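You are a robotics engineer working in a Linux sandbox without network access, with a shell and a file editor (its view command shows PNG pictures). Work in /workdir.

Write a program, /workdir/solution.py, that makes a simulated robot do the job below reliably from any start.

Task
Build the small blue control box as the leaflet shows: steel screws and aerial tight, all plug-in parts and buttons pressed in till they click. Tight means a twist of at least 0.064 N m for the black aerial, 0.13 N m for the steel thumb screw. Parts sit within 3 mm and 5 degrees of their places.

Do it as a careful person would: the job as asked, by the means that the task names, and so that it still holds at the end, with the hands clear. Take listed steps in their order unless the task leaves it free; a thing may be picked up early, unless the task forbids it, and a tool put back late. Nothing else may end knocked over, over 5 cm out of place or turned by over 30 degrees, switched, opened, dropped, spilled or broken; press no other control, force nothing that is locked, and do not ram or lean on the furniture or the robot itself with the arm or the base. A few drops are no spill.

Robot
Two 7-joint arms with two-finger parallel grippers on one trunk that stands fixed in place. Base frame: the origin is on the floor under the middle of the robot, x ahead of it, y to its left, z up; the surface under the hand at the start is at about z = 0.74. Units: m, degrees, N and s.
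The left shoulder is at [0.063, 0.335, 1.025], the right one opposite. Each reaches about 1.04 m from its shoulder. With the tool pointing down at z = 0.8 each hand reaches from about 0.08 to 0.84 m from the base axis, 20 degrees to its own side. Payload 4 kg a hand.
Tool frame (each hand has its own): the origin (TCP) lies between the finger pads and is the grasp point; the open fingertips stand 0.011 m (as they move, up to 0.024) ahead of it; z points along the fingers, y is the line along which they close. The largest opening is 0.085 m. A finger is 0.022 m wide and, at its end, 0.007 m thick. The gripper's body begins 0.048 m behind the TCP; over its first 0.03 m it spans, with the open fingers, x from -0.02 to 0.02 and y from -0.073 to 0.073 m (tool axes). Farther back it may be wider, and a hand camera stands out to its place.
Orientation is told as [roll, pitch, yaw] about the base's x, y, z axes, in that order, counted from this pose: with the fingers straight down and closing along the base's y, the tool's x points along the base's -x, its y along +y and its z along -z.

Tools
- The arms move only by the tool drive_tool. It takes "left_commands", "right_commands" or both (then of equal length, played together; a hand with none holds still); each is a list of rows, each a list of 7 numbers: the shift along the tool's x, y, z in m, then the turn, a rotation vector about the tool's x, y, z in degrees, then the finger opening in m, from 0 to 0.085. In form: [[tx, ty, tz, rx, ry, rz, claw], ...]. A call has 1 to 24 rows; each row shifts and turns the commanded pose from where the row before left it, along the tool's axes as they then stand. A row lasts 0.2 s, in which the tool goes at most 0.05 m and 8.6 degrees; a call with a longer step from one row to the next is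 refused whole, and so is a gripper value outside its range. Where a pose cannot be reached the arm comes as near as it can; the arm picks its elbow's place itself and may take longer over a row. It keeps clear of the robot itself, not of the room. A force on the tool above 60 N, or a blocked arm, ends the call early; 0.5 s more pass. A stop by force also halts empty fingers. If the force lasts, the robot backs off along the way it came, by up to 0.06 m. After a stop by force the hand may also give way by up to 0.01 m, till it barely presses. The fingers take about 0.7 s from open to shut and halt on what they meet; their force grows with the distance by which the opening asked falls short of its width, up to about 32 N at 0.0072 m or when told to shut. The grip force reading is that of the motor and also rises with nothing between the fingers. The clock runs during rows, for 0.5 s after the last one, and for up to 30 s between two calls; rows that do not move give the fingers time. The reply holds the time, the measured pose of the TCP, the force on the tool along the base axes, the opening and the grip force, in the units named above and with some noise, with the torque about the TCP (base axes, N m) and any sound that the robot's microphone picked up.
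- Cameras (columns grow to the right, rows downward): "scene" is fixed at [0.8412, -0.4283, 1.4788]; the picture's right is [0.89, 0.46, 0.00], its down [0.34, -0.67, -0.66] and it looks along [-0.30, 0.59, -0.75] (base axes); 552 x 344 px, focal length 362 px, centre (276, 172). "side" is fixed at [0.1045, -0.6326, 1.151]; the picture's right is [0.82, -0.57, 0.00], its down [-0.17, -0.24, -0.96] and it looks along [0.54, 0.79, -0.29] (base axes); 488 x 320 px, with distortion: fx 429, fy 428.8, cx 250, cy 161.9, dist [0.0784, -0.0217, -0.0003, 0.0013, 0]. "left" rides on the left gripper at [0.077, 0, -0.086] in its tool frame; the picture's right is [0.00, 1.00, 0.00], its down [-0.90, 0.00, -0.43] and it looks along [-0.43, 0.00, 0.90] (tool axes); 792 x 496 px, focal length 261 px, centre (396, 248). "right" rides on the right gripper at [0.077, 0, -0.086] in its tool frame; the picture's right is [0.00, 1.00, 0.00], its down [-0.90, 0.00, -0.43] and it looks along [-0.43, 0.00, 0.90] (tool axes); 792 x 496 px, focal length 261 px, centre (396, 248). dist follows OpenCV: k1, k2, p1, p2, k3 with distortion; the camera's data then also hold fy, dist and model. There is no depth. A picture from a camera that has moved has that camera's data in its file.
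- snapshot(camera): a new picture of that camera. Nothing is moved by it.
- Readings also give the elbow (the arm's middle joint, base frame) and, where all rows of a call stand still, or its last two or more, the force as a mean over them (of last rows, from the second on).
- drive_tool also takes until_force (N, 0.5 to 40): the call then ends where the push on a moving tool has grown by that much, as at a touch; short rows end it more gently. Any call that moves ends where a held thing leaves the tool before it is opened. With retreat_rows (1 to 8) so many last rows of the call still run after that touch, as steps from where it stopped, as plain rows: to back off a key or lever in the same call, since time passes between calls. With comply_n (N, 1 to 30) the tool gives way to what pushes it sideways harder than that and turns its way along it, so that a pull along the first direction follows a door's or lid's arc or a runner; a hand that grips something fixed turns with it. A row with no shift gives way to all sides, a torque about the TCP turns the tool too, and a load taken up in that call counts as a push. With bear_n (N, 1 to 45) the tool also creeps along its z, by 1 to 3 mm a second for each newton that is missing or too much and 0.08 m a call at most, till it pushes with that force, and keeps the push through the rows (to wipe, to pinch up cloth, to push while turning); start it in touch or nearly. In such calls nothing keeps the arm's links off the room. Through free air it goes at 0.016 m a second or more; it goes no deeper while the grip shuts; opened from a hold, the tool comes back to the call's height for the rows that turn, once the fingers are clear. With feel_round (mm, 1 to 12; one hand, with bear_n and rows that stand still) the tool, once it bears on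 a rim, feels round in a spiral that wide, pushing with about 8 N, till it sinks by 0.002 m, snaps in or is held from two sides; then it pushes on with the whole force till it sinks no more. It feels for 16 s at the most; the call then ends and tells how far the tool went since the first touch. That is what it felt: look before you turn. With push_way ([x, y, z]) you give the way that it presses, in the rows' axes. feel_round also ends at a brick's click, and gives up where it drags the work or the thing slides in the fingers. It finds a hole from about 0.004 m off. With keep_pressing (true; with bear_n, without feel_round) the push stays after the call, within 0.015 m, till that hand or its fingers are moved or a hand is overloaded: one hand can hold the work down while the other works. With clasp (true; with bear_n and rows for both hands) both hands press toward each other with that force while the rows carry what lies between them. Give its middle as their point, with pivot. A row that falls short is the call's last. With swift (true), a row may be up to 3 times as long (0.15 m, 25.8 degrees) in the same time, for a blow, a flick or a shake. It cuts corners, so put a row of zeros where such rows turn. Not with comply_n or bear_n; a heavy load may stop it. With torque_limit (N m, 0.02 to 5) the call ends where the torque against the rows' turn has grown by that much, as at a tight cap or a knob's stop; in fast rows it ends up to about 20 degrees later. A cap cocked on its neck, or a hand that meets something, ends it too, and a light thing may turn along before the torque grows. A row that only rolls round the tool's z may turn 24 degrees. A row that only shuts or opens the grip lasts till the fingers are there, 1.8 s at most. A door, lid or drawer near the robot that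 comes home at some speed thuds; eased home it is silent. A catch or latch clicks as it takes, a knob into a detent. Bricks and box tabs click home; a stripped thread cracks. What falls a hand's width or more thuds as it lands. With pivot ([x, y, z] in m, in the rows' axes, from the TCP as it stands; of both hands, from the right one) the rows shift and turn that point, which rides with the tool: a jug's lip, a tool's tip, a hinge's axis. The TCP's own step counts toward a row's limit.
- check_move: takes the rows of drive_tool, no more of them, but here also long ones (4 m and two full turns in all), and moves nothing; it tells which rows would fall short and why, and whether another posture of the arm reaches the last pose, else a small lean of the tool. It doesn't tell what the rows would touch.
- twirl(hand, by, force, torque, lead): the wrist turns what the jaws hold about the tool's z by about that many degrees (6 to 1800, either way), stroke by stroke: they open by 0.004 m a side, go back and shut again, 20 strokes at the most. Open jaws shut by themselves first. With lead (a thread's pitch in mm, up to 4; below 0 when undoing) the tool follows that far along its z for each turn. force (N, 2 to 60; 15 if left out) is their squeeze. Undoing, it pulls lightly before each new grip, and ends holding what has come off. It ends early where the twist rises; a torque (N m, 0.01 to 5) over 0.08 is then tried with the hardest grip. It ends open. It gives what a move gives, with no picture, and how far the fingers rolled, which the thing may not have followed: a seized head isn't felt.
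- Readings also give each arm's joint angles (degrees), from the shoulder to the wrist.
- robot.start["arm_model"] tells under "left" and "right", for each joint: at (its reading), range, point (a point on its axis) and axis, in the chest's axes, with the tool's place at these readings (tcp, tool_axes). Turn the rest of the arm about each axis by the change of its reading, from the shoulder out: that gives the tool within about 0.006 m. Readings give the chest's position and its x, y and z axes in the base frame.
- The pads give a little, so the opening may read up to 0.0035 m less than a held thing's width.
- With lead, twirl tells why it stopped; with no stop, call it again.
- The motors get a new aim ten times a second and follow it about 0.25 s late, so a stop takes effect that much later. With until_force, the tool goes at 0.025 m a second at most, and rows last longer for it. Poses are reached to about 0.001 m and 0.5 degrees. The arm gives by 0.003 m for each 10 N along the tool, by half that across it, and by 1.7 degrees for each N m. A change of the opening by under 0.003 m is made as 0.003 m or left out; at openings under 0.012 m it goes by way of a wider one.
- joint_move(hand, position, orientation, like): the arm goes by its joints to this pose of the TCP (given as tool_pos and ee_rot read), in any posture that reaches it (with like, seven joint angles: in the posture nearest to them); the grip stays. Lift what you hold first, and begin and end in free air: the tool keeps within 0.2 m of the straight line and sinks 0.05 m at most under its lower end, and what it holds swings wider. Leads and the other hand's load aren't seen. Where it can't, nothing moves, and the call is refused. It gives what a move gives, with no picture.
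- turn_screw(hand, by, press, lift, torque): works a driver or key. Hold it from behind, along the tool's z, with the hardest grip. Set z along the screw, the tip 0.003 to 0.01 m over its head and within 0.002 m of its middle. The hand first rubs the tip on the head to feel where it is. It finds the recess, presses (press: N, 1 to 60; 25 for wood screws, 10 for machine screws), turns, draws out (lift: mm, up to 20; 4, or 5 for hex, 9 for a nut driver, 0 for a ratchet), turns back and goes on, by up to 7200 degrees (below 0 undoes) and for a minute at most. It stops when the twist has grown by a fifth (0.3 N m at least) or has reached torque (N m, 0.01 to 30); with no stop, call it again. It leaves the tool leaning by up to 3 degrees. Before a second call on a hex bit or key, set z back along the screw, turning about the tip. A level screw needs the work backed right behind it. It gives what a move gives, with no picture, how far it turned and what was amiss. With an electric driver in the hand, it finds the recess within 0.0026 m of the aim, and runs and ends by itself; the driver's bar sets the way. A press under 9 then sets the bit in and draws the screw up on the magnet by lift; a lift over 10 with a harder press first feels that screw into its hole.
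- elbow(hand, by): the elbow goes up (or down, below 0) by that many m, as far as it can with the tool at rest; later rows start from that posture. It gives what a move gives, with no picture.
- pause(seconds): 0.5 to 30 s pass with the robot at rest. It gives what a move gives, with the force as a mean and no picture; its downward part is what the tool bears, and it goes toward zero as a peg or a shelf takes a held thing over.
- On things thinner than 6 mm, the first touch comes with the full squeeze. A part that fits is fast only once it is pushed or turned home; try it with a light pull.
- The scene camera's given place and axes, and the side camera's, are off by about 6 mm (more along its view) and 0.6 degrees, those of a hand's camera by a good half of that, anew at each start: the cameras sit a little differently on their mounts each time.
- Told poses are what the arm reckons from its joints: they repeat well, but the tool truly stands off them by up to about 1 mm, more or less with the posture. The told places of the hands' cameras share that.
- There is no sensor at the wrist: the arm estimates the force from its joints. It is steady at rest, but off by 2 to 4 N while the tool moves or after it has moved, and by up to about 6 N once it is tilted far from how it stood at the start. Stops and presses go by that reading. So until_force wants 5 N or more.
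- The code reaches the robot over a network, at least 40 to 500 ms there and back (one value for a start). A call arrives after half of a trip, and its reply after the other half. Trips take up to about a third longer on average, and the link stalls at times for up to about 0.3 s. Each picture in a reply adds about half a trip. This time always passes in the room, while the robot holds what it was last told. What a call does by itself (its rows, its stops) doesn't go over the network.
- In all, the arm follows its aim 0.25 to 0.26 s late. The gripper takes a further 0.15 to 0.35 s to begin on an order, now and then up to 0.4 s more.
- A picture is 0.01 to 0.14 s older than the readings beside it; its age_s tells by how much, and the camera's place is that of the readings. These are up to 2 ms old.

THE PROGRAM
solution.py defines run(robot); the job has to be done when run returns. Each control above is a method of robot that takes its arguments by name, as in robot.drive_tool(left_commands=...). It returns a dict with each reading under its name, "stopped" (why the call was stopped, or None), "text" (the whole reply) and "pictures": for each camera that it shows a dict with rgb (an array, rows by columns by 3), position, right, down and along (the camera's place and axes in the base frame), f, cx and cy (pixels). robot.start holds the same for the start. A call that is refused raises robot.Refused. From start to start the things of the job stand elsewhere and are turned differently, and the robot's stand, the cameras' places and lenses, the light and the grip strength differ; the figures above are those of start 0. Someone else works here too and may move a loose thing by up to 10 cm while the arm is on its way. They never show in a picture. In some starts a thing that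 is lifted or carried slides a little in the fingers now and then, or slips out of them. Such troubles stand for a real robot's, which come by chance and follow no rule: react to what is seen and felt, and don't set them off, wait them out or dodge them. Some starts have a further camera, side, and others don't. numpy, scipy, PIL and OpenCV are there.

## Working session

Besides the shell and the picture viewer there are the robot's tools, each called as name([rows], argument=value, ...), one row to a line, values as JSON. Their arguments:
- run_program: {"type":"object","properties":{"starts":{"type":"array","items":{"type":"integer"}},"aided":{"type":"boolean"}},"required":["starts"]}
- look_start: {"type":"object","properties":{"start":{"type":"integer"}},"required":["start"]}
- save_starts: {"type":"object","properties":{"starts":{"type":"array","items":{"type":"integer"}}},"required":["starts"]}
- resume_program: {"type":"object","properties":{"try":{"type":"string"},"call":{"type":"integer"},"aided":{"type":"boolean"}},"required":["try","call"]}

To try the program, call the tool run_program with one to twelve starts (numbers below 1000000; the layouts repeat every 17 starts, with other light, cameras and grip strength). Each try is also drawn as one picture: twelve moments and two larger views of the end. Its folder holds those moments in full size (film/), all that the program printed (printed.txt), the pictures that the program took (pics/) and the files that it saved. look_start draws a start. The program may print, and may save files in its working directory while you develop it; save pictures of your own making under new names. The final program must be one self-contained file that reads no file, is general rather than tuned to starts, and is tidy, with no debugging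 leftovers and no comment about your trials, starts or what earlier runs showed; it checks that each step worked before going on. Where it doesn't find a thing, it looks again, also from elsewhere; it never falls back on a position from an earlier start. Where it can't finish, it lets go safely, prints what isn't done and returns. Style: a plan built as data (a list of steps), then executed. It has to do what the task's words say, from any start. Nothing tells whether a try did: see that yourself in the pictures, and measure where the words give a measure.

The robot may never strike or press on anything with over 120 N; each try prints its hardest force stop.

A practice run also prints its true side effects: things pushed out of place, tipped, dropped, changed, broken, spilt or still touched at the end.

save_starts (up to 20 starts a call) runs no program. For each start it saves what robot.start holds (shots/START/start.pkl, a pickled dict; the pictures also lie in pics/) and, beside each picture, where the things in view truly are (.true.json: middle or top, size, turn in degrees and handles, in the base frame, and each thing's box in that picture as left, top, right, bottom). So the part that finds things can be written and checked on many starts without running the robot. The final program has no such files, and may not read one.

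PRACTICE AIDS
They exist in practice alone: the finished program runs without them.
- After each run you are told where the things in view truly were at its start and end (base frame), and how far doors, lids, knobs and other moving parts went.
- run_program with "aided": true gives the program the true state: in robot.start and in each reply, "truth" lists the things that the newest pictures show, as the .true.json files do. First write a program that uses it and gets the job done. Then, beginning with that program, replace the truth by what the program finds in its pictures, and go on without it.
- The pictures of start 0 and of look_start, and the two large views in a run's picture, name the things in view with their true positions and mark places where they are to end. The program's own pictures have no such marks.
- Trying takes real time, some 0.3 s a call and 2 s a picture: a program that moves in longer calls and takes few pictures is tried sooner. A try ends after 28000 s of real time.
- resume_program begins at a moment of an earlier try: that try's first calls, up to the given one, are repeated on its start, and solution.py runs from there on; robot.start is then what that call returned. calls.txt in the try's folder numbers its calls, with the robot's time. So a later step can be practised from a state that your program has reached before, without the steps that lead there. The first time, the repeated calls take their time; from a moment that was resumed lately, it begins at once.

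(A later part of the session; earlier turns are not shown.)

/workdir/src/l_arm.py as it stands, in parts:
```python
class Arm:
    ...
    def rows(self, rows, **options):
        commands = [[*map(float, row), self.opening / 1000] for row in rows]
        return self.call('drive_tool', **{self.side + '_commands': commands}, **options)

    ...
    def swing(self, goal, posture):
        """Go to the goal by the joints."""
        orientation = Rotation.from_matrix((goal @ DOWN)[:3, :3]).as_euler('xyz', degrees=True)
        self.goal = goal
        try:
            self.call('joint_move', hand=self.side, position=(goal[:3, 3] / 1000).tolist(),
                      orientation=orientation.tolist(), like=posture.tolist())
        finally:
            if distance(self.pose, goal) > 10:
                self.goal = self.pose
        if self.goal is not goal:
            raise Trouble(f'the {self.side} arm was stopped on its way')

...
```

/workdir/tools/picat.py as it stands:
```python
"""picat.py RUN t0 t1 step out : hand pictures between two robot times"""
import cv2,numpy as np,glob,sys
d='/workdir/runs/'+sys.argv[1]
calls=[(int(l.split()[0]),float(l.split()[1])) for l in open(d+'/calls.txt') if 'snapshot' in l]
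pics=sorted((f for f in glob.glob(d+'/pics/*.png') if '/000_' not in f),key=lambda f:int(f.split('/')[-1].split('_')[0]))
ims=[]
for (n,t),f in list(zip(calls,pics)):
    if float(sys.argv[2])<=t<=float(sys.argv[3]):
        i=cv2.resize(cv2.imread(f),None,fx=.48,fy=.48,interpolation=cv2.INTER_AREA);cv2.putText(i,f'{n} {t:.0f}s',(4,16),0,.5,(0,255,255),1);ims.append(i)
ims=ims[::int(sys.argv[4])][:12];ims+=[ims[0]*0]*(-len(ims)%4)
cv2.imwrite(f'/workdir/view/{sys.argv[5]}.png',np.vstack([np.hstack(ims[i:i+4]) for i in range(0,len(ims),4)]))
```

View /workdir/view/a105.png

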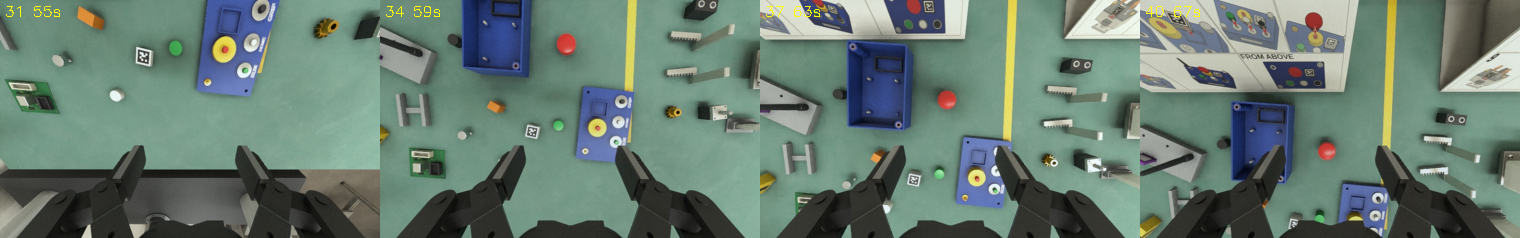

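View /workdir/view/a109.png

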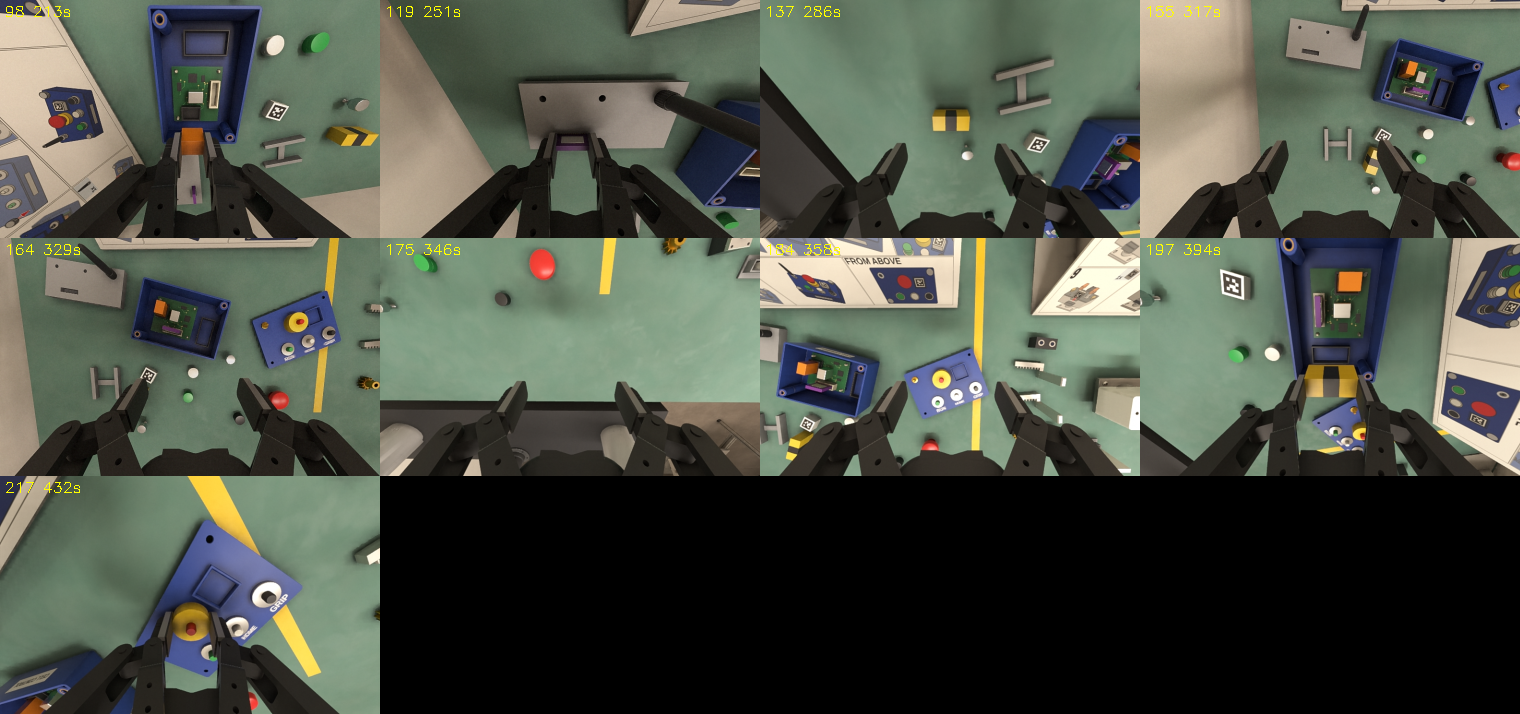

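```bash
cd /workdir; python3 tools/picat.py 044_start105 100 235 1 a105; grep snapshot runs/044_start105/calls.txt | sed -n '13,34p' | tr '\n' ';'
```

```text
44 105.9 s snapshot;50 115.6 s snapshot;54 125.3 s snapshot;66 148.6 s snapshot;69 152.5 s snapshot;72 156.2 s snapshot;75 159.9 s snapshot;78 163.9 s snapshot;81 167.7 s snapshot;84 171.4 s snapshot;87 175.4 s snapshot;91 182.8 s snapshot;94 186.7 s snapshot;97 190.3 s snapshot;100 194.1 s snapshot;104 223.9 s snapshot;107 231.3 s snapshot;110 238.8 s snapshot;113 255.4 s snapshot;117 300.5 s snapshot;123 309.7 s snapshot;127 315.8 s snapshot;
```

View /workdir/view/a105.png

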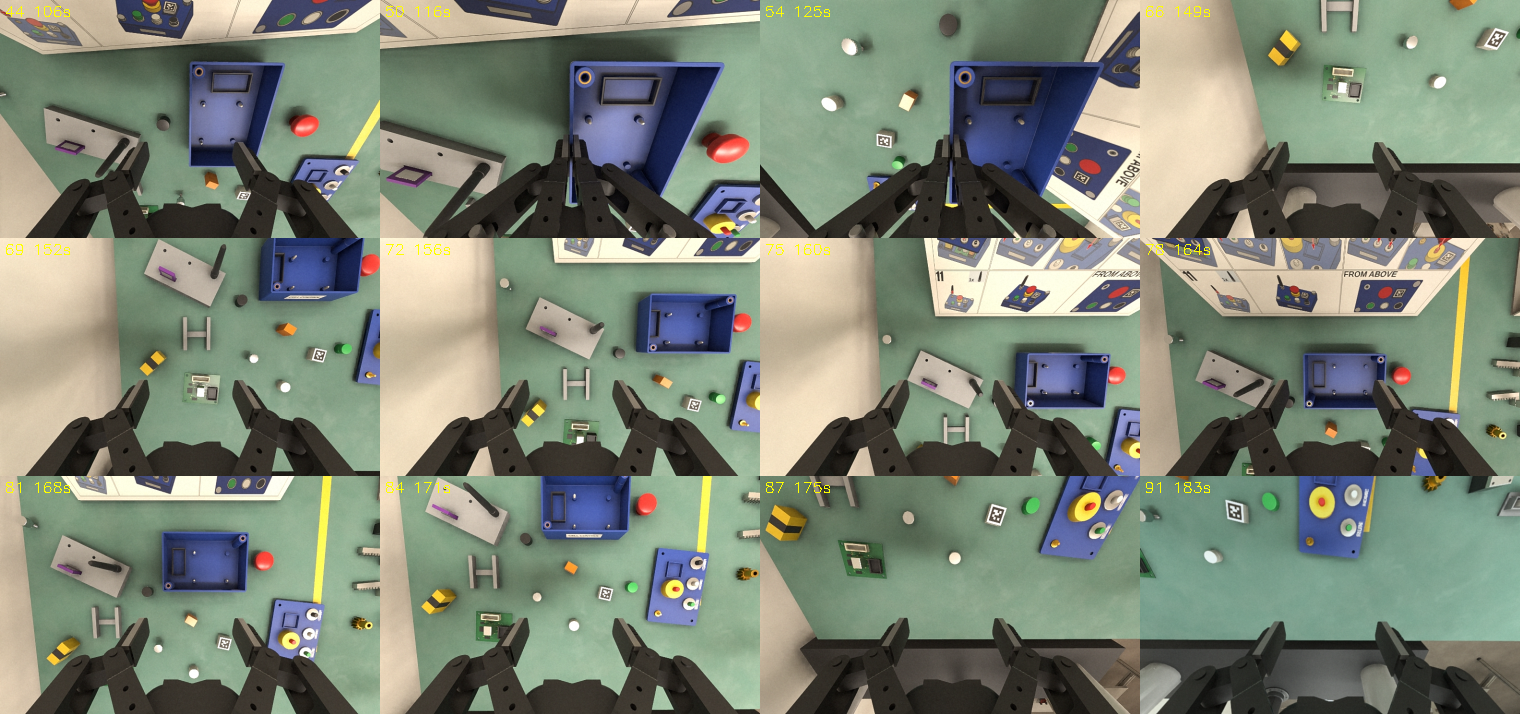

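run_program(starts=[112,113,114,115,116,117,118,119,120,121,122,123])

```text
start 112: the program ran to its end; ended at 1535 s after 660 calls; force stops 0; side effects: none; picture: runs/045_start112/film.png
truly, at the start (base frame, m): blue control box middle [0.579, 0.074, 0.762], turned -177.0 degrees; circuit board middle [0.408, 0.246, 0.761], turned 159.0 degrees; blue box lid middle [0.614, -0.228, 0.756], turned -159.0 degrees; orange relay middle [0.425, 0.336, 0.753], turned 122.0 degrees; radio card middle [0.703, 0.291, 0.759], turned -117.0 degrees; battery pack middle [0.712, 0.095, 0.754], turned 6.0 degrees; steel thumb screw middle [0.554, 0.219, 0.752], turned 99.0 degrees; steel thumb screw middle [0.676, 0.38, 0.752], turned -88.0 degrees; marker tile middle [0.356, -0.051, 0.747], turned -25.0 degrees; green run button middle [0.337, -0.098, 0.747], turned -80.0 degrees; white home button middle [0.455, 0.063, 0.747], turned -62.0 degrees; black grip button middle [0.452, 0.115, 0.747], turned -62.0 degrees; red stop mushroom middle [0.626, -0.099, 0.754], turned 53.0 degrees; black aerial middle [0.702, 0.198, 0.791], turned -117.0 degrees; board rest middle [0.441, 0.217, 0.746], turned -76.0 degrees; brass pinion middle [0.525, -0.345, 0.75], turned -90.0 degrees
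truly, at the end (base frame, m): blue control box middle [0.575, 0.083, 0.762], turned 178.0 degrees; circuit board middle [0.558, 0.087, 0.762], turned 178.0 degrees; blue box lid middle [0.575, 0.083, 0.794], turned 179.0 degrees; orange relay middle [0.534, 0.096, 0.77], turned 178.0 degrees; radio card middle [0.562, 0.062, 0.769], turned 179.0 degrees; battery pack middle [0.627, 0.075, 0.76], turned -2.0 degrees; steel thumb screw middle [0.645, 0.125, 0.79], turned 73.0 degrees; steel thumb screw middle [0.505, 0.041, 0.79], turned -151.0 degrees; marker tile middle [0.538, 0.068, 0.796], turned 178.0 degrees; green run button middle [0.608, 0.11, 0.8], turned -52.0 degrees; white home button middle [0.564, 0.111, 0.8], turned -50.0 degrees; black grip button middle [0.52, 0.112, 0.8], turned -49.0 degrees; red stop mushroom middle [0.579, 0.065, 0.816], turned 67.0 degrees; black aerial middle [0.634, 0.045, 0.829], turned -134.0 degrees; board rest middle [0.441, 0.217, 0.746], turned -76.0 degrees; marker plate middle [0.495, -0.502, 0.774], turned -90.0 degrees
board: the fingers did not close on the board

start 113: the program ran to its end; ended at 1629 s after 639 calls; force stops 0; side effects: none; picture: runs/045_start113/film.png
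truly, at the start (base frame, m): blue control box middle [0.571, 0.07, 0.762], turned 40.0 degrees; circuit board middle [0.547, 0.23, 0.762], turned -82.0 degrees; blue box lid middle [0.66, -0.162, 0.756], turned -74.0 degrees; orange relay middle [0.358, 0.101, 0.753], turned -134.0 degrees; radio card middle [0.705, 0.268, 0.759], turned -89.0 degrees; battery pack middle [0.866, 0.296, 0.754], turned -95.0 degrees; steel thumb screw middle [0.581, 0.347, 0.752], turned 88.0 degrees; steel thumb screw middle [0.703, 0.079, 0.752], turned 53.0 degrees; marker tile middle [0.472, -0.103, 0.747], turned 81.0 degrees; green run button middle [0.416, -0.118, 0.747], turned -59.0 degrees; white home button middle [0.429, 0.065, 0.747], turned 171.0 degrees; black grip button middle [0.716, -0.009, 0.747], turned 142.0 degrees; red stop mushroom middle [0.382, 0.033, 0.754], turned 88.0 degrees; black aerial middle [0.748, 0.186, 0.791], turned -89.0 degrees; board rest middle [0.547, 0.23, 0.746], turned -82.0 degrees; small parts holder middle [0.725, 0.24, 0.751], turned -89.0 degrees
truly, at the end (base frame, m): blue control box middle [0.564, 0.082, 0.762], turned 43.0 degrees; circuit board middle [0.578, 0.09, 0.762], turned 43.0 degrees; blue box lid middle [0.563, 0.082, 0.794], turned 43.0 degrees; orange relay middle [0.602, 0.101, 0.77], turned -137.0 degrees; radio card middle [0.558, 0.106, 0.769], turned -137.0 degrees; steel thumb screw middle [0.543, 0.003, 0.79], turned 30.0 degrees; steel thumb screw middle [0.584, 0.161, 0.79], turned -39.0 degrees; marker tile middle [0.58, 0.119, 0.796], turned 43.0 degrees; green run button middle [0.559, 0.04, 0.8], turned -47.0 degrees; white home button middle [0.591, 0.07, 0.8], turned -177.0 degrees; black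 grip button middle [0.623, 0.1, 0.8], turned 155.0 degrees; red stop mushroom middle [0.548, 0.093, 0.816], turned 101.0 degrees; black aerial middle [0.495, 0.068, 0.829], turned -100.0 degrees; marker plate middle [0.495, -0.502, 0.774], turned -90.0 degrees; gripper motor middle [0.525, -0.42, 0.764], turned -82.0 degrees; brass pinion middle [0.525, -0.345, 0.75], turned -90.0 degrees

start 114: the program ran to its end; ended at 1461 s after 600 calls; force stops 0; side effects: none; picture: runs/045_start114/film.png
truly, at the start (base frame, m): blue control box middle [0.636, 0.088, 0.762], turned 168.0 degrees; circuit board middle [0.546, 0.349, 0.761], turned 82.0 degrees; blue box lid middle [0.711, -0.064, 0.756], turned 173.0 degrees; orange relay middle [0.433, 0.379, 0.753], turned -124.0 degrees; radio card middle [0.757, 0.293, 0.759], turned -97.0 degrees; battery pack middle [0.692, 0.351, 0.754], turned 11.0 degrees; steel thumb screw middle [0.745, 0.48, 0.752], turned 65.0 degrees; steel thumb screw middle [0.633, 0.427, 0.752], turned 149.0 degrees; marker tile middle [0.529, -0.066, 0.747], turned 151.0 degrees; green run button middle [0.5, 0.01, 0.747], turned 114.0 degrees; white home button middle [0.719, -0.167, 0.747], turned 99.0 degrees; black grip button middle [0.571, -0.114, 0.747], turned 74.0 degrees; red stop mushroom middle [0.585, 0.203, 0.754], turned -172.0 degrees; black aerial middle [0.788, 0.205, 0.791], turned -97.0 degrees; board rest middle [0.585, 0.331, 0.746], turned -91.0 degrees; brass pinion middle [0.575, -0.245, 0.75], turned -90.0 degrees
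truly, at the end (base frame, m): blue control box middle [0.63, 0.094, 0.762], turned 162.0 degrees; circuit board middle [0.616, 0.102, 0.762], turned 162.0 degrees; blue box lid middle [0.63, 0.094, 0.794], turned 162.0 degrees; orange relay middle [0.595, 0.118, 0.77], turned 161.0 degrees; radio card middle [0.612, 0.077, 0.769], turned 162.0 degrees; battery pack middle [0.678, 0.072, 0.76], turned -18.0 degrees; steel thumb screw middle [0.551, 0.073, 0.79], turned -29.0 degrees; steel thumb screw middle [0.709, 0.114, 0.79], turned 87.0 degrees; marker tile middle [0.59, 0.09, 0.796], turned 162.0 degrees; green run button middle [0.669, 0.11, 0.8], turned 126.0 degrees; white home button middle [0.628, 0.124, 0.8], turned 126.0 degrees; black grip button middle [0.586, 0.137, 0.8], turned 101.0 degrees; red stop mushroom middle [0.629, 0.075, 0.816], turned -174.0 degrees; black aerial middle [0.676, 0.041, 0.829], turned -115.0 degrees; marker plate middle [0.545, -0.402, 0.774], turned -90.0 degrees; gripper motor middle [0.575, -0.32, 0.764], turned -82.0 degrees

start 115: the program ran to its end; ended at 1634 s after 677 calls; force stops 0; side effects: none; picture: runs/045_start115/film.png
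truly, at the start (base frame, m): blue control box middle [0.635, 0.056, 0.762], turned 172.0 degrees; circuit board middle [0.591, 0.283, 0.758], turned -166.0 degrees; blue box lid middle [0.643, -0.121, 0.756], turned -45.0 degrees; orange relay middle [0.405, 0.178, 0.753], turned -94.0 degrees; radio card middle [0.68, 0.283, 0.759], turned -90.0 degrees; battery pack middle [0.504, 0.088, 0.754], turned 142.0 degrees; steel thumb screw middle [0.757, 0.321, 0.752], turned 162.0 degrees; steel thumb screw middle [0.786, 0.263, 0.752], turned 136.0 degrees; marker tile middle [0.51, -0.114, 0.747], turned 131.0 degrees; green run button middle [0.561, -0.267, 0.747], turned 147.0 degrees; white home button middle [0.465, -0.04, 0.747], turned 127.0 degrees; black grip button middle [0.514, -0.223, 0.747], turned -80.0 degrees; red stop mushroom middle [0.403, 0.079, 0.754], turned -118.0 degrees; black aerial middle [0.722, 0.2, 0.791], turned -90.0 degrees; board rest middle [0.533, 0.286, 0.746], turned -104.0 degrees; small parts holder middle [0.7, 0.255, 0.751], turned -90.0 degrees
truly, at the end (base frame, m): blue control box middle [0.626, 0.068, 0.762], turned 26.0 degrees; circuit board middle [0.642, 0.071, 0.762], turned 26.0 degrees; blue box lid middle [0.626, 0.068, 0.794], turned 26.0 degrees; orange relay middle [0.668, 0.075, 0.77], turned -155.0 degrees; radio card middle [0.628, 0.092, 0.769], turned -155.0 degrees; battery pack middle [0.576, 0.051, 0.76], turned -154.0 degrees; steel thumb screw middle [0.583, -0.001, 0.79], turned 96.0 degrees; steel thumb screw middle [0.669, 0.138, 0.79], turned 115.0 degrees; marker tile middle [0.652, 0.099, 0.796], turned 25.0 degrees; green run button middle [0.609, 0.029, 0.8], turned 173.0 degrees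; white home button middle [0.649, 0.048, 0.8], turned 138.0 degrees; black grip button middle [0.688, 0.067, 0.8], turned -43.0 degrees; red stop mushroom middle [0.614, 0.083, 0.816], turned -108.0 degrees; black aerial middle [0.556, 0.075, 0.829], turned -102.0 degrees; marker plate middle [0.495, -0.502, 0.774], turned -90.0 degrees; gripper motor middle [0.525, -0.42, 0.764], turned -82.0 degrees
black button: the fingers did not close on the black button

start 116: the program ran to its end; ended at 1764 s after 747 calls; force stops 0; side effects: none; picture: runs/045_start116/film.png
truly, at the start (base frame, m): blue control box middle [0.643, 0.199, 0.762], turned 176.0 degrees; circuit board middle [0.369, 0.211, 0.75], turned 161.0 degrees; blue box lid middle [0.72, -0.118, 0.756], turned 98.0 degrees; orange relay middle [0.529, 0.381, 0.753], turned 73.0 degrees; radio card middle [0.713, 0.412, 0.759], turned -120.0 degrees; battery pack middle [0.493, 0.132, 0.754], turned -130.0 degrees; steel thumb screw middle [0.806, 0.303, 0.752], turned -64.0 degrees; steel thumb screw middle [0.589, 0.449, 0.752], turned 129.0 degrees; marker tile middle [0.452, 0.043, 0.747], turned 82.0 degrees; green run button middle [0.494, -0.003, 0.747], turned -105.0 degrees; white home button middle [0.624, 0.068, 0.747], turned -114.0 degrees; black grip button middle [0.522, -0.118, 0.747], turned 102.0 degrees; red stop mushroom middle [0.593, 0.011, 0.754], turned 117.0 degrees; black aerial middle [0.707, 0.32, 0.791], turned -120.0 degrees; small parts holder middle [0.716, 0.378, 0.751], turned -120.0 degrees; board rest middle [0.456, 0.203, 0.746], turned -92.0 degrees
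truly, at the end (base frame, m): blue control box middle [0.641, 0.202, 0.762], turned 172.0 degrees; circuit board middle [0.626, 0.208, 0.762], turned 172.0 degrees; blue box lid middle [0.641, 0.202, 0.794], turned 172.0 degrees; orange relay middle [0.602, 0.219, 0.77], turned -9.0 degrees; radio card middle [0.626, 0.182, 0.769], turned 172.0 degrees; battery pack middle [0.692, 0.188, 0.76], turned 172.0 degrees; steel thumb screw middle [0.716, 0.235, 0.79], turned -96.0 degrees; steel thumb screw middle [0.567, 0.168, 0.79], turned -125.0 degrees; marker tile middle [0.602, 0.191, 0.796], turned 172.0 degrees; green run button middle [0.677, 0.225, 0.8], turned -84.0 degrees; white home button middle [0.634, 0.231, 0.8], turned -107.0 degrees; black grip button middle [0.59, 0.238, 0.8], turned 139.0 degrees; red stop mushroom middle [0.643, 0.183, 0.816], turned 124.0 degrees; black aerial middle [0.695, 0.157, 0.829], turned -126.0 degrees; board rest middle [0.456, 0.203, 0.746], turned -92.0 degrees; marker plate middle [0.545, -0.402, 0.774], turned -90.0 degrees
board: the fingers did not close on the board
first screw: the first screw slipped out of the fingers

start 117: the program ran to its end; ended at 1905 s after 734 calls; force stops 0; side effects: none; picture: runs/045_start117/film.png
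truly, at the start (base frame, m): blue control box middle [0.711, 0.1, 0.762], turned -4.0 degrees; circuit board middle [0.457, 0.223, 0.75], turned 12.0 degrees; blue box lid middle [0.745, -0.087, 0.756], turned -107.0 degrees; orange relay middle [0.465, 0.066, 0.753], turned 153.0 degrees; radio card middle [0.74, 0.309, 0.759], turned -93.0 degrees; battery pack middle [0.667, 0.341, 0.754], turned 86.0 degrees; steel thumb screw middle [0.766, 0.424, 0.752], turned -125.0 degrees; steel thumb screw middle [0.632, 0.383, 0.752], turned 46.0 degrees; marker tile middle [0.681, 0.207, 0.747], turned -44.0 degrees; green run button middle [0.473, 0.133, 0.747], turned -126.0 degrees; white home button middle [0.448, -0.145, 0.747], turned 90.0 degrees; black grip button middle [0.567, -0.127, 0.747], turned 13.0 degrees; red stop mushroom middle [0.561, -0.074, 0.754], turned 90.0 degrees; black aerial middle [0.777, 0.223, 0.791], turned -93.0 degrees; brass pinion middle [0.575, -0.295, 0.75], turned -90.0 degrees; board rest middle [0.58, 0.275, 0.746], turned -90.0 degrees
truly, at the end (base frame, m): blue control box middle [0.661, 0.093, 0.762], turned 56.0 degrees; circuit board middle [0.674, 0.104, 0.762], turned 56.0 degrees; blue box lid middle [0.661, 0.094, 0.794], turned 56.0 degrees; orange relay middle [0.694, 0.121, 0.77], turned -123.0 degrees; radio card middle [0.651, 0.115, 0.769], turned -124.0 degrees; battery pack middle [0.627, 0.053, 0.76], turned 56.0 degrees; steel thumb screw middle [0.663, 0.175, 0.79], turned -176.0 degrees; steel thumb screw middle [0.659, 0.011, 0.79], turned -19.0 degrees; marker tile middle [0.669, 0.133, 0.796], turned 55.0 degrees; green run button middle [0.666, 0.051, 0.8], turned -131.0 degrees; white home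 button middle [0.691, 0.088, 0.8], turned 116.0 degrees; black grip button middle [0.716, 0.124, 0.8], turned 40.0 degrees; red stop mushroom middle [0.644, 0.1, 0.816], turned 101.0 degrees; black aerial middle [0.598, 0.064, 0.829], turned -109.0 degrees; gripper motor middle [0.575, -0.37, 0.764], turned -82.0 degrees; brass pinion middle [0.575, -0.295, 0.75], turned -90.0 degrees
board: the board slipped out of the fingers

start 118: the program ran to its end; ended at 1529 s after 597 calls; force stops 0; side effects: none; picture: runs/045_start118/film.png
truly, at the start (base frame, m): blue control box middle [0.604, 0.07, 0.762], turned -86.0 degrees; circuit board middle [0.469, 0.081, 0.75], turned -116.0 degrees; blue box lid middle [0.685, -0.21, 0.756], turned -85.0 degrees; orange relay middle [0.466, 0.26, 0.753], turned 137.0 degrees; radio card middle [0.686, 0.291, 0.759], turned -84.0 degrees; battery pack middle [0.565, 0.288, 0.754], turned 106.0 degrees; steel thumb screw middle [0.788, 0.308, 0.752], turned 47.0 degrees; steel thumb screw middle [0.669, -0.053, 0.752], turned -168.0 degrees; marker tile middle [0.473, -0.004, 0.747], turned -67.0 degrees; green run button middle [0.723, 0.115, 0.747], turned -110.0 degrees; white home button middle [0.52, -0.091, 0.747], turned -60.0 degrees; black grip button middle [0.581, -0.162, 0.747], turned 22.0 degrees; red stop mushroom middle [0.513, -0.221, 0.754], turned 167.0 degrees; black aerial middle [0.737, 0.212, 0.791], turned -84.0 degrees; brass pinion middle [0.525, -0.345, 0.75], turned -90.0 degrees; toothed jaw middle [0.601, -0.357, 0.773], turned -85.0 degrees
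truly, at the end (base frame, m): blue control box middle [0.597, 0.07, 0.762], turned -91.0 degrees; circuit board middle [0.593, 0.054, 0.762], turned -91.0 degrees; blue box lid middle [0.598, 0.07, 0.794], turned -91.0 degrees; orange relay middle [0.585, 0.029, 0.77], turned 89.0 degrees; radio card middle [0.618, 0.057, 0.769], turned -91.0 degrees; battery pack middle [0.604, 0.122, 0.76], turned 89.0 degrees; steel thumb screw middle [0.64, 0.0, 0.79], turned -12.0 degrees; steel thumb screw middle [0.555, 0.14, 0.79], turned 178.0 degrees; marker tile middle [0.613, 0.033, 0.796], turned -91.0 degrees; green run button middle [0.57, 0.103, 0.8], turned -111.0 degrees; white home button middle [0.57, 0.059, 0.8], turned -46.0 degrees; black grip button middle [0.569, 0.015, 0.8], turned 37.0 degrees; red stop mushroom middle [0.616, 0.074, 0.816], turned -179.0 degrees; black aerial middle [0.635, 0.129, 0.829], turned -94.0 degrees; marker plate middle [0.495, -0.502, 0.774], turned -90.0 degrees; gripper motor middle [0.525, -0.42, 0.764], turned -82.0 degrees

start 119: the program ran to its end; ended at 1502 s after 642 calls; force stops 0; side effects: none; picture: runs/045_start119/film.png
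truly, at the start (base frame, m): blue control box middle [0.6, 0.059, 0.762], turned -88.0 degrees; circuit board middle [0.435, 0.255, 0.75], turned 138.0 degrees; blue box lid middle [0.622, -0.136, 0.756], turned -91.0 degrees; orange relay middle [0.408, 0.013, 0.753], turned -117.0 degrees; radio card middle [0.694, 0.285, 0.759], turned -95.0 degrees; battery pack middle [0.455, 0.112, 0.754], turned -77.0 degrees; steel thumb screw middle [0.522, 0.33, 0.752], turned -149.0 degrees; steel thumb screw middle [0.633, 0.369, 0.752], turned 15.0 degrees; marker tile middle [0.737, 0.082, 0.747], turned -90.0 degrees; green run button middle [0.515, -0.066, 0.747], turned -106.0 degrees; white home button middle [0.695, -0.023, 0.747], turned -151.0 degrees; black grip button middle [0.459, 0.172, 0.747], turned -23.0 degrees; red stop mushroom middle [0.495, 0.016, 0.754], turned -73.0 degrees; black aerial middle [0.729, 0.199, 0.791], turned -95.0 degrees; board rest middle [0.53, 0.225, 0.746], turned -90.0 degrees; small parts holder middle [0.712, 0.256, 0.751], turned -95.0 degrees
truly, at the end (base frame, m): blue control box middle [0.594, 0.061, 0.762], turned -92.0 degrees; circuit board middle [0.59, 0.045, 0.762], turned -92.0 degrees; blue box lid middle [0.595, 0.061, 0.794], turned -92.0 degrees; orange relay middle [0.581, 0.02, 0.77], turned -92.0 degrees; radio card middle [0.615, 0.048, 0.769], turned -92.0 degrees; battery pack middle [0.602, 0.112, 0.76], turned -92.0 degrees; steel thumb screw middle [0.552, 0.131, 0.79], turned 148.0 degrees; steel thumb screw middle [0.636, -0.01, 0.79], turned 1.0 degrees; marker tile middle [0.609, 0.023, 0.796], turned -92.0 degrees; green run button middle [0.568, 0.094, 0.8], turned -93.0 degrees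; white home button middle [0.566, 0.05, 0.8], turned -138.0 degrees; black grip button middle [0.565, 0.006, 0.8], turned -41.0 degrees; red stop mushroom middle [0.613, 0.064, 0.816], turned -60.0 degrees; black aerial middle [0.633, 0.12, 0.829], turned -91.0 degrees; marker plate middle [0.495, -0.502, 0.774], turned -90.0 degrees; gripper motor middle [0.525, -0.42, 0.764], turned -82.0 degrees
lid: the fingers did not close on the lid

start 120: the program ran to its end; ended at 1523 s after 640 calls; force stops 0; side effects: none; picture: runs/045_start120/film.png
truly, at the start (base frame, m): blue control box middle [0.605, 0.06, 0.762], turned -90.0 degrees; circuit board middle [0.529, 0.217, 0.762], turned 23.0 degrees; blue box lid middle [0.426, 0.027, 0.756], turned -8.0 degrees; orange relay middle [0.421, 0.245, 0.753], turned -136.0 degrees; radio card middle [0.659, 0.277, 0.759], turned -93.0 degrees; battery pack middle [0.793, 0.343, 0.754], turned -57.0 degrees; steel thumb screw middle [0.733, -0.005, 0.752], turned 22.0 degrees; steel thumb screw middle [0.756, 0.186, 0.752], turned 105.0 degrees; marker tile middle [0.714, 0.06, 0.747], turned -78.0 degrees; green run button middle [0.728, 0.12, 0.747], turned 91.0 degrees; white home button middle [0.687, -0.076, 0.747], turned -67.0 degrees; black grip button middle [0.505, -0.151, 0.747], turned 5.0 degrees; red stop mushroom middle [0.416, -0.114, 0.754], turned -26.0 degrees; black aerial middle [0.696, 0.192, 0.791], turned -93.0 degrees; brass pinion middle [0.525, -0.345, 0.75], turned -90.0 degrees; board rest middle [0.501, 0.231, 0.746], turned -113.0 degrees
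truly, at the end (base frame, m): blue control box middle [0.596, 0.058, 0.762], turned -97.0 degrees; circuit board middle [0.59, 0.043, 0.762], turned -97.0 degrees; blue box lid middle [0.595, 0.058, 0.794], turned -97.0 degrees; orange relay middle [0.579, 0.019, 0.77], turned -97.0 degrees; battery pack middle [0.608, 0.109, 0.76], turned -97.0 degrees; steel thumb screw middle [0.561, 0.132, 0.79], turned -1.0 degrees; steel thumb screw middle [0.631, -0.016, 0.79], turned 54.0 degrees; marker tile middle [0.607, 0.019, 0.796], turned -97.0 degrees; green run button middle [0.572, 0.093, 0.8], turned 84.0 degrees; white home button middle [0.566, 0.05, 0.8], turned -43.0 degrees; black grip button middle [0.561, 0.006, 0.8], turned 13.0 degrees; red stop mushroom middle [0.614, 0.06, 0.816], turned 5.0 degrees; black aerial middle [0.639, 0.113, 0.829], turned -98.0 degrees; marker plate middle [0.495, -0.502, 0.774], turned -90.0 degrees; gripper motor middle [0.525, -0.42, 0.764], turned -82.0 degrees; brass pinion middle [0.525, -0.345, 0.75], turned -90.0 degrees

start 121: the program ran to its end; ended at 2457 s after 815 calls; force stops 0; side effects: none; picture: runs/045_start121/film.png
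truly, at the start (base frame, m): blue control box middle [0.674, 0.165, 0.762], turned -94.0 degrees; circuit board middle [0.513, 0.162, 0.75], turned -65.0 degrees; blue box lid middle [0.711, -0.026, 0.756], turned -80.0 degrees; orange relay middle [0.523, 0.263, 0.753], turned -112.0 degrees; radio card middle [0.733, 0.379, 0.759], turned -101.0 degrees; battery pack middle [0.794, 0.165, 0.754], turned -26.0 degrees; steel thumb screw middle [0.582, 0.471, 0.752], turned -127.0 degrees; steel thumb screw middle [0.554, 0.388, 0.752], turned -83.0 degrees; marker tile middle [0.609, -0.123, 0.747], turned -133.0 degrees; green run button middle [0.555, -0.013, 0.747], turned 30.0 degrees; white home button middle [0.786, 0.221, 0.747], turned 98.0 degrees; black grip button middle [0.767, -0.165, 0.747], turned -34.0 degrees; red stop mushroom middle [0.475, -0.127, 0.754], turned -11.0 degrees; black aerial middle [0.759, 0.29, 0.791], turned -101.0 degrees; board rest middle [0.58, 0.325, 0.746], turned -90.0 degrees; small parts holder middle [0.748, 0.348, 0.751], turned -101.0 degrees
truly, at the end (base frame, m): blue control box middle [0.669, 0.17, 0.762], turned -94.0 degrees; circuit board middle [0.664, 0.154, 0.762], turned -94.0 degrees; blue box lid middle [0.669, 0.17, 0.794], turned -94.0 degrees; orange relay middle [0.655, 0.13, 0.77], turned -94.0 degrees; radio card middle [0.69, 0.157, 0.769], turned -94.0 degrees; battery pack middle [0.678, 0.222, 0.76], turned -93.0 degrees; steel thumb screw middle [0.708, 0.099, 0.79], turned -147.0 degrees; steel thumb screw middle [0.629, 0.242, 0.79], turned -125.0 degrees; marker tile middle [0.683, 0.132, 0.796], turned -94.0 degrees; green run button middle [0.643, 0.204, 0.8], turned 56.0 degrees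; white home button middle [0.64, 0.16, 0.8], turned 95.0 degrees; black grip button middle [0.638, 0.116, 0.8], turned -7.0 degrees; red stop mushroom middle [0.687, 0.173, 0.816], turned 16.0 degrees; black aerial middle [0.709, 0.228, 0.829], turned -105.0 degrees; marker plate middle [0.545, -0.402, 0.774], turned -90.0 degrees; marker plate holder middle [0.545, -0.402, 0.747], turned -90.0 degrees
first screw: the first screw does not sit in its place

start 122: the program ran to its end; ended at 1562 s after 629 calls; force stops 0; side effects: none; picture: runs/045_start122/film.png
truly, at the start (base frame, m): blue control box middle [0.684, 0.019, 0.762], turned 176.0 degrees; circuit board middle [0.406, 0.214, 0.75], turned -94.0 degrees; blue box lid middle [0.495, -0.195, 0.756], turned -6.0 degrees; orange relay middle [0.537, 0.037, 0.753], turned -31.0 degrees; radio card middle [0.645, 0.283, 0.759], turned -116.0 degrees; battery pack middle [0.468, 0.318, 0.754], turned -136.0 degrees; steel thumb screw middle [0.739, 0.368, 0.752], turned 24.0 degrees; steel thumb screw middle [0.477, 0.107, 0.752], turned 180.0 degrees; marker tile middle [0.483, -0.037, 0.747], turned -103.0 degrees; green run button middle [0.496, -0.095, 0.747], turned -97.0 degrees; white home button middle [0.413, 0.031, 0.747], turned 11.0 degrees; black grip button middle [0.674, 0.119, 0.747], turned 94.0 degrees; red stop mushroom middle [0.661, -0.113, 0.754], turned -84.0 degrees; black aerial middle [0.647, 0.19, 0.791], turned -116.0 degrees; board rest middle [0.53, 0.225, 0.746], turned -90.0 degrees; small parts holder middle [0.651, 0.249, 0.751], turned -116.0 degrees
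truly, at the end (base frame, m): blue control box middle [0.648, 0.016, 0.762], turned -97.0 degrees; circuit board middle [0.642, 0.001, 0.762], turned -97.0 degrees; blue box lid middle [0.648, 0.016, 0.794], turned -97.0 degrees; orange relay middle [0.631, -0.023, 0.77], turned -97.0 degrees; battery pack middle [0.66, 0.067, 0.76], turned -97.0 degrees; steel thumb screw middle [0.682, -0.058, 0.79], turned -72.0 degrees; steel thumb screw middle [0.613, 0.09, 0.79], turned 146.0 degrees; marker tile middle [0.659, -0.022, 0.796], turned -97.0 degrees; green run button middle [0.624, 0.052, 0.8], turned -74.0 degrees; white home button middle [0.619, 0.008, 0.8], turned 18.0 degrees; black grip button middle [0.613, -0.036, 0.8], turned 88.0 degrees; red stop mushroom middle [0.666, 0.018, 0.816], turned -77.0 degrees; black aerial middle [0.691, 0.071, 0.829], turned -121.0 degrees; marker plate middle [0.495, -0.502, 0.774], turned -90.0 degrees; gripper motor middle [0.525, -0.42, 0.764], turned -82.0 degrees; brass pinion middle [0.525, -0.345, 0.75], turned -90.0 degrees

start 123: the program crashed; ended at 159 s after 94 calls; force stops 0; side effects: none; picture: runs/045_start123/film.png
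truly, at the start (base frame, m): blue control box middle [0.738, 0.147, 0.762], turned 89.0 degrees; circuit board middle [0.521, 0.254, 0.75], turned -39.0 degrees; blue box lid middle [0.775, -0.075, 0.756], turned -73.0 degrees; orange relay middle [0.611, 0.121, 0.753], turned 127.0 degrees; radio card middle [0.773, 0.414, 0.759], turned -101.0 degrees; battery pack middle [0.657, 0.442, 0.754], turned -31.0 degrees; steel thumb screw middle [0.569, 0.117, 0.752], turned 55.0 degrees; steel thumb screw middle [0.742, 0.262, 0.752], turned 126.0 degrees; marker tile middle [0.583, 0.007, 0.747], turned -153.0 degrees; green run button middle [0.506, -0.087, 0.747], turned -177.0 degrees; white home button middle [0.614, 0.233, 0.747], turned -23.0 degrees; black grip button middle [0.556, 0.064, 0.747], turned -158.0 degrees; red stop mushroom middle [0.616, -0.179, 0.754], turned -118.0 degrees; black aerial middle [0.798, 0.324, 0.791], turned -101.0 degrees; brass pinion middle [0.625, -0.245, 0.75], turned -90.0 degrees; gripper motor middle [0.625, -0.32, 0.764], turned -82.0 degrees
truly, at the end (base frame, m): blue control box middle [0.645, 0.125, 0.78], turned 83.0 degrees; circuit board middle [0.521, 0.254, 0.75], turned -39.0 degrees; blue box lid middle [0.775, -0.075, 0.756], turned -73.0 degrees; orange relay middle [0.612, 0.118, 0.754], turned 127.0 degrees; radio card middle [0.773, 0.414, 0.759], turned -101.0 degrees; battery pack middle [0.657, 0.442, 0.754], turned -31.0 degrees; steel thumb screw middle [0.569, 0.117, 0.752], turned 55.0 degrees; steel thumb screw middle [0.742, 0.262, 0.752], turned 126.0 degrees; marker tile middle [0.583, 0.007, 0.747], turned -153.0 degrees; green run button middle [0.506, -0.087, 0.747], turned -177.0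 degrees; white home button middle [0.614, 0.233, 0.747], turned -23.0 degrees; black grip button middle [0.556, 0.064, 0.747], turned -158.0 degrees; red stop mushroom middle [0.616, -0.179, 0.754], turned -118.0 degrees; black aerial middle [0.798, 0.324, 0.791], turned -101.0 degrees; toothed jaw middle [0.701, -0.257, 0.773], turned -85.0 degrees; brass pinion middle [0.625, -0.245, 0.75], turned -90.0 degrees
box: the box slipped out of the fingers
Traceback (most recent call last):
  File "solution.py", line 1884, in run
    if not builder.carry_out(*step):
           ~~~~~~~~~~~~~~~~~^^^^^^^
  File "solution.py", line 1843, in carry_out
    self.hunt(part)
    ~~~~~~~~~^^^^^^
  File "solution.py", line 1321, in hunt
    matches.append(self.find_near(thing, lead))
                   ~~~~~~~~~~~~~~^^^^^^^^^^^^^
  File "solution.py", line 1304, in find_near
    views = self.views_round(lead)
  File "solution.py", line 1217, in views_round
    under = np.vstack([self.shell.points] * self.shell.fitted + [np.r_[spot[:2], TABLE + 35]])
                       ^^^^^^^^^^^^^^^^^
  File "solution.py", line 319, in points
    return place(self.pose, np.vstack([self.shape.edge_points, self.shape.skin]))
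  File "solution.py", line 69, in place
    return points @ pose[:3, :3].T + pose[:3, 3]
                    ~~~~^^^^^^^^
TypeError: 'NoneType' object is not subscriptable
```

```bash
cd /workdir; python3 tools/picat.py 045_start123 70 160 2 a123; awk '{k=$4; if(k!=p){if(p)printf "%s×%d ",p,n; n=0; if(k=="twirl"||NR%25==0)printf "[%d %ds] ",$1,$2} n++; p=k}' runs/045_start121/calls.txt | sed -e 's/drive_tool/d/g;s/joint_move/j/g;s/pause×1 snapshot×1/L/g;s/twirl×1/T/g;s/×1//g' | cut -c400-2600
```

```text
[207 447s] T L d [211 462s] T L d [215 478s] T L d [219 494s] T L d [223 510s] T pause [225 512s] snapshot d [227 526s] T L d [231 542s] T L d [235 557s] T L d [239 573s] T L d [243 588s] T L d [247 604s] T L [250 611s] d [251 619s] T L d [255 635s] T L d [259 650s] T L d [263 673s] T L d [267 691s] T L d [271 707s] T L d×3 L j L j L j L j L j×2 L j L j pause [300 819s] snapshot j L j×2 L j L j L j L j×2 L j L j [325 922s] L j L d×2 j×2 L j L j L j L j L j pause [350 970s] snapshot j L j L j×2 L j L j L j L j L j pause [375 1023s] snapshot j L j L j×2 L j L j L j L j L d×4 [402 1165s] T L d [406 1179s] T L d [410 1194s] T L d×3 L j L j L j [425 1226s] L j L j L j L j L j L j×2 L j L j [450 1360s] L j L j×2 L j L j L j L j L d×4 [475 1469s] L d j L j d L d×5 j d L d×4 [498 1516s] T pause [500 1518s] snapshot d [502 1532s] T L d [506 1547s] T L d [510 1562s] T L d [514 1578s] T L d [518 1594s] T L d [522 1609s] T L [525 1616s] d [526 1625s] T L d [530 1641s] T L d [534 1656s] T L d [538 1672s] T L d [542 1687s] T L d [546 1703s] T L d [550 1718s] T L d [554 1733s] T L d [558 1748s] T L d [562 1764s] T L d [566 1787s] T L d [570 1807s] T L d [574 1823s] T [575 1824s] L d×3 L j L j L j L j L j L j L [600 1915s] j L j L j L j L j L j L j L d×4 [625 2012s] L d j L j d L d×5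 j d L d×4 L [650 2056s] d j L j d L d×5 j d L d×4 L d j [675 2103s] L j d L d×5 j×2 L d×4 L d j L [700 2151s] j d L d×5 j×2 d L d×4 L d j L j [725 2199s] d L d×5 j d L d×4 L d j L j d pause [750 2239s] snapshot d×5 j d L d×4 [764 2276s] T L d [768 2292s] T L d [772 2307s] T L [775 2314s] d [776 2323s] T L d [780 2338s] T L d [784 2354s] T L d [788 2369s] T L d [792 2385s] T L d [796 2407s] T L d [800 2423s] T L d [804 2438s] T L d×3 L d×2 
```

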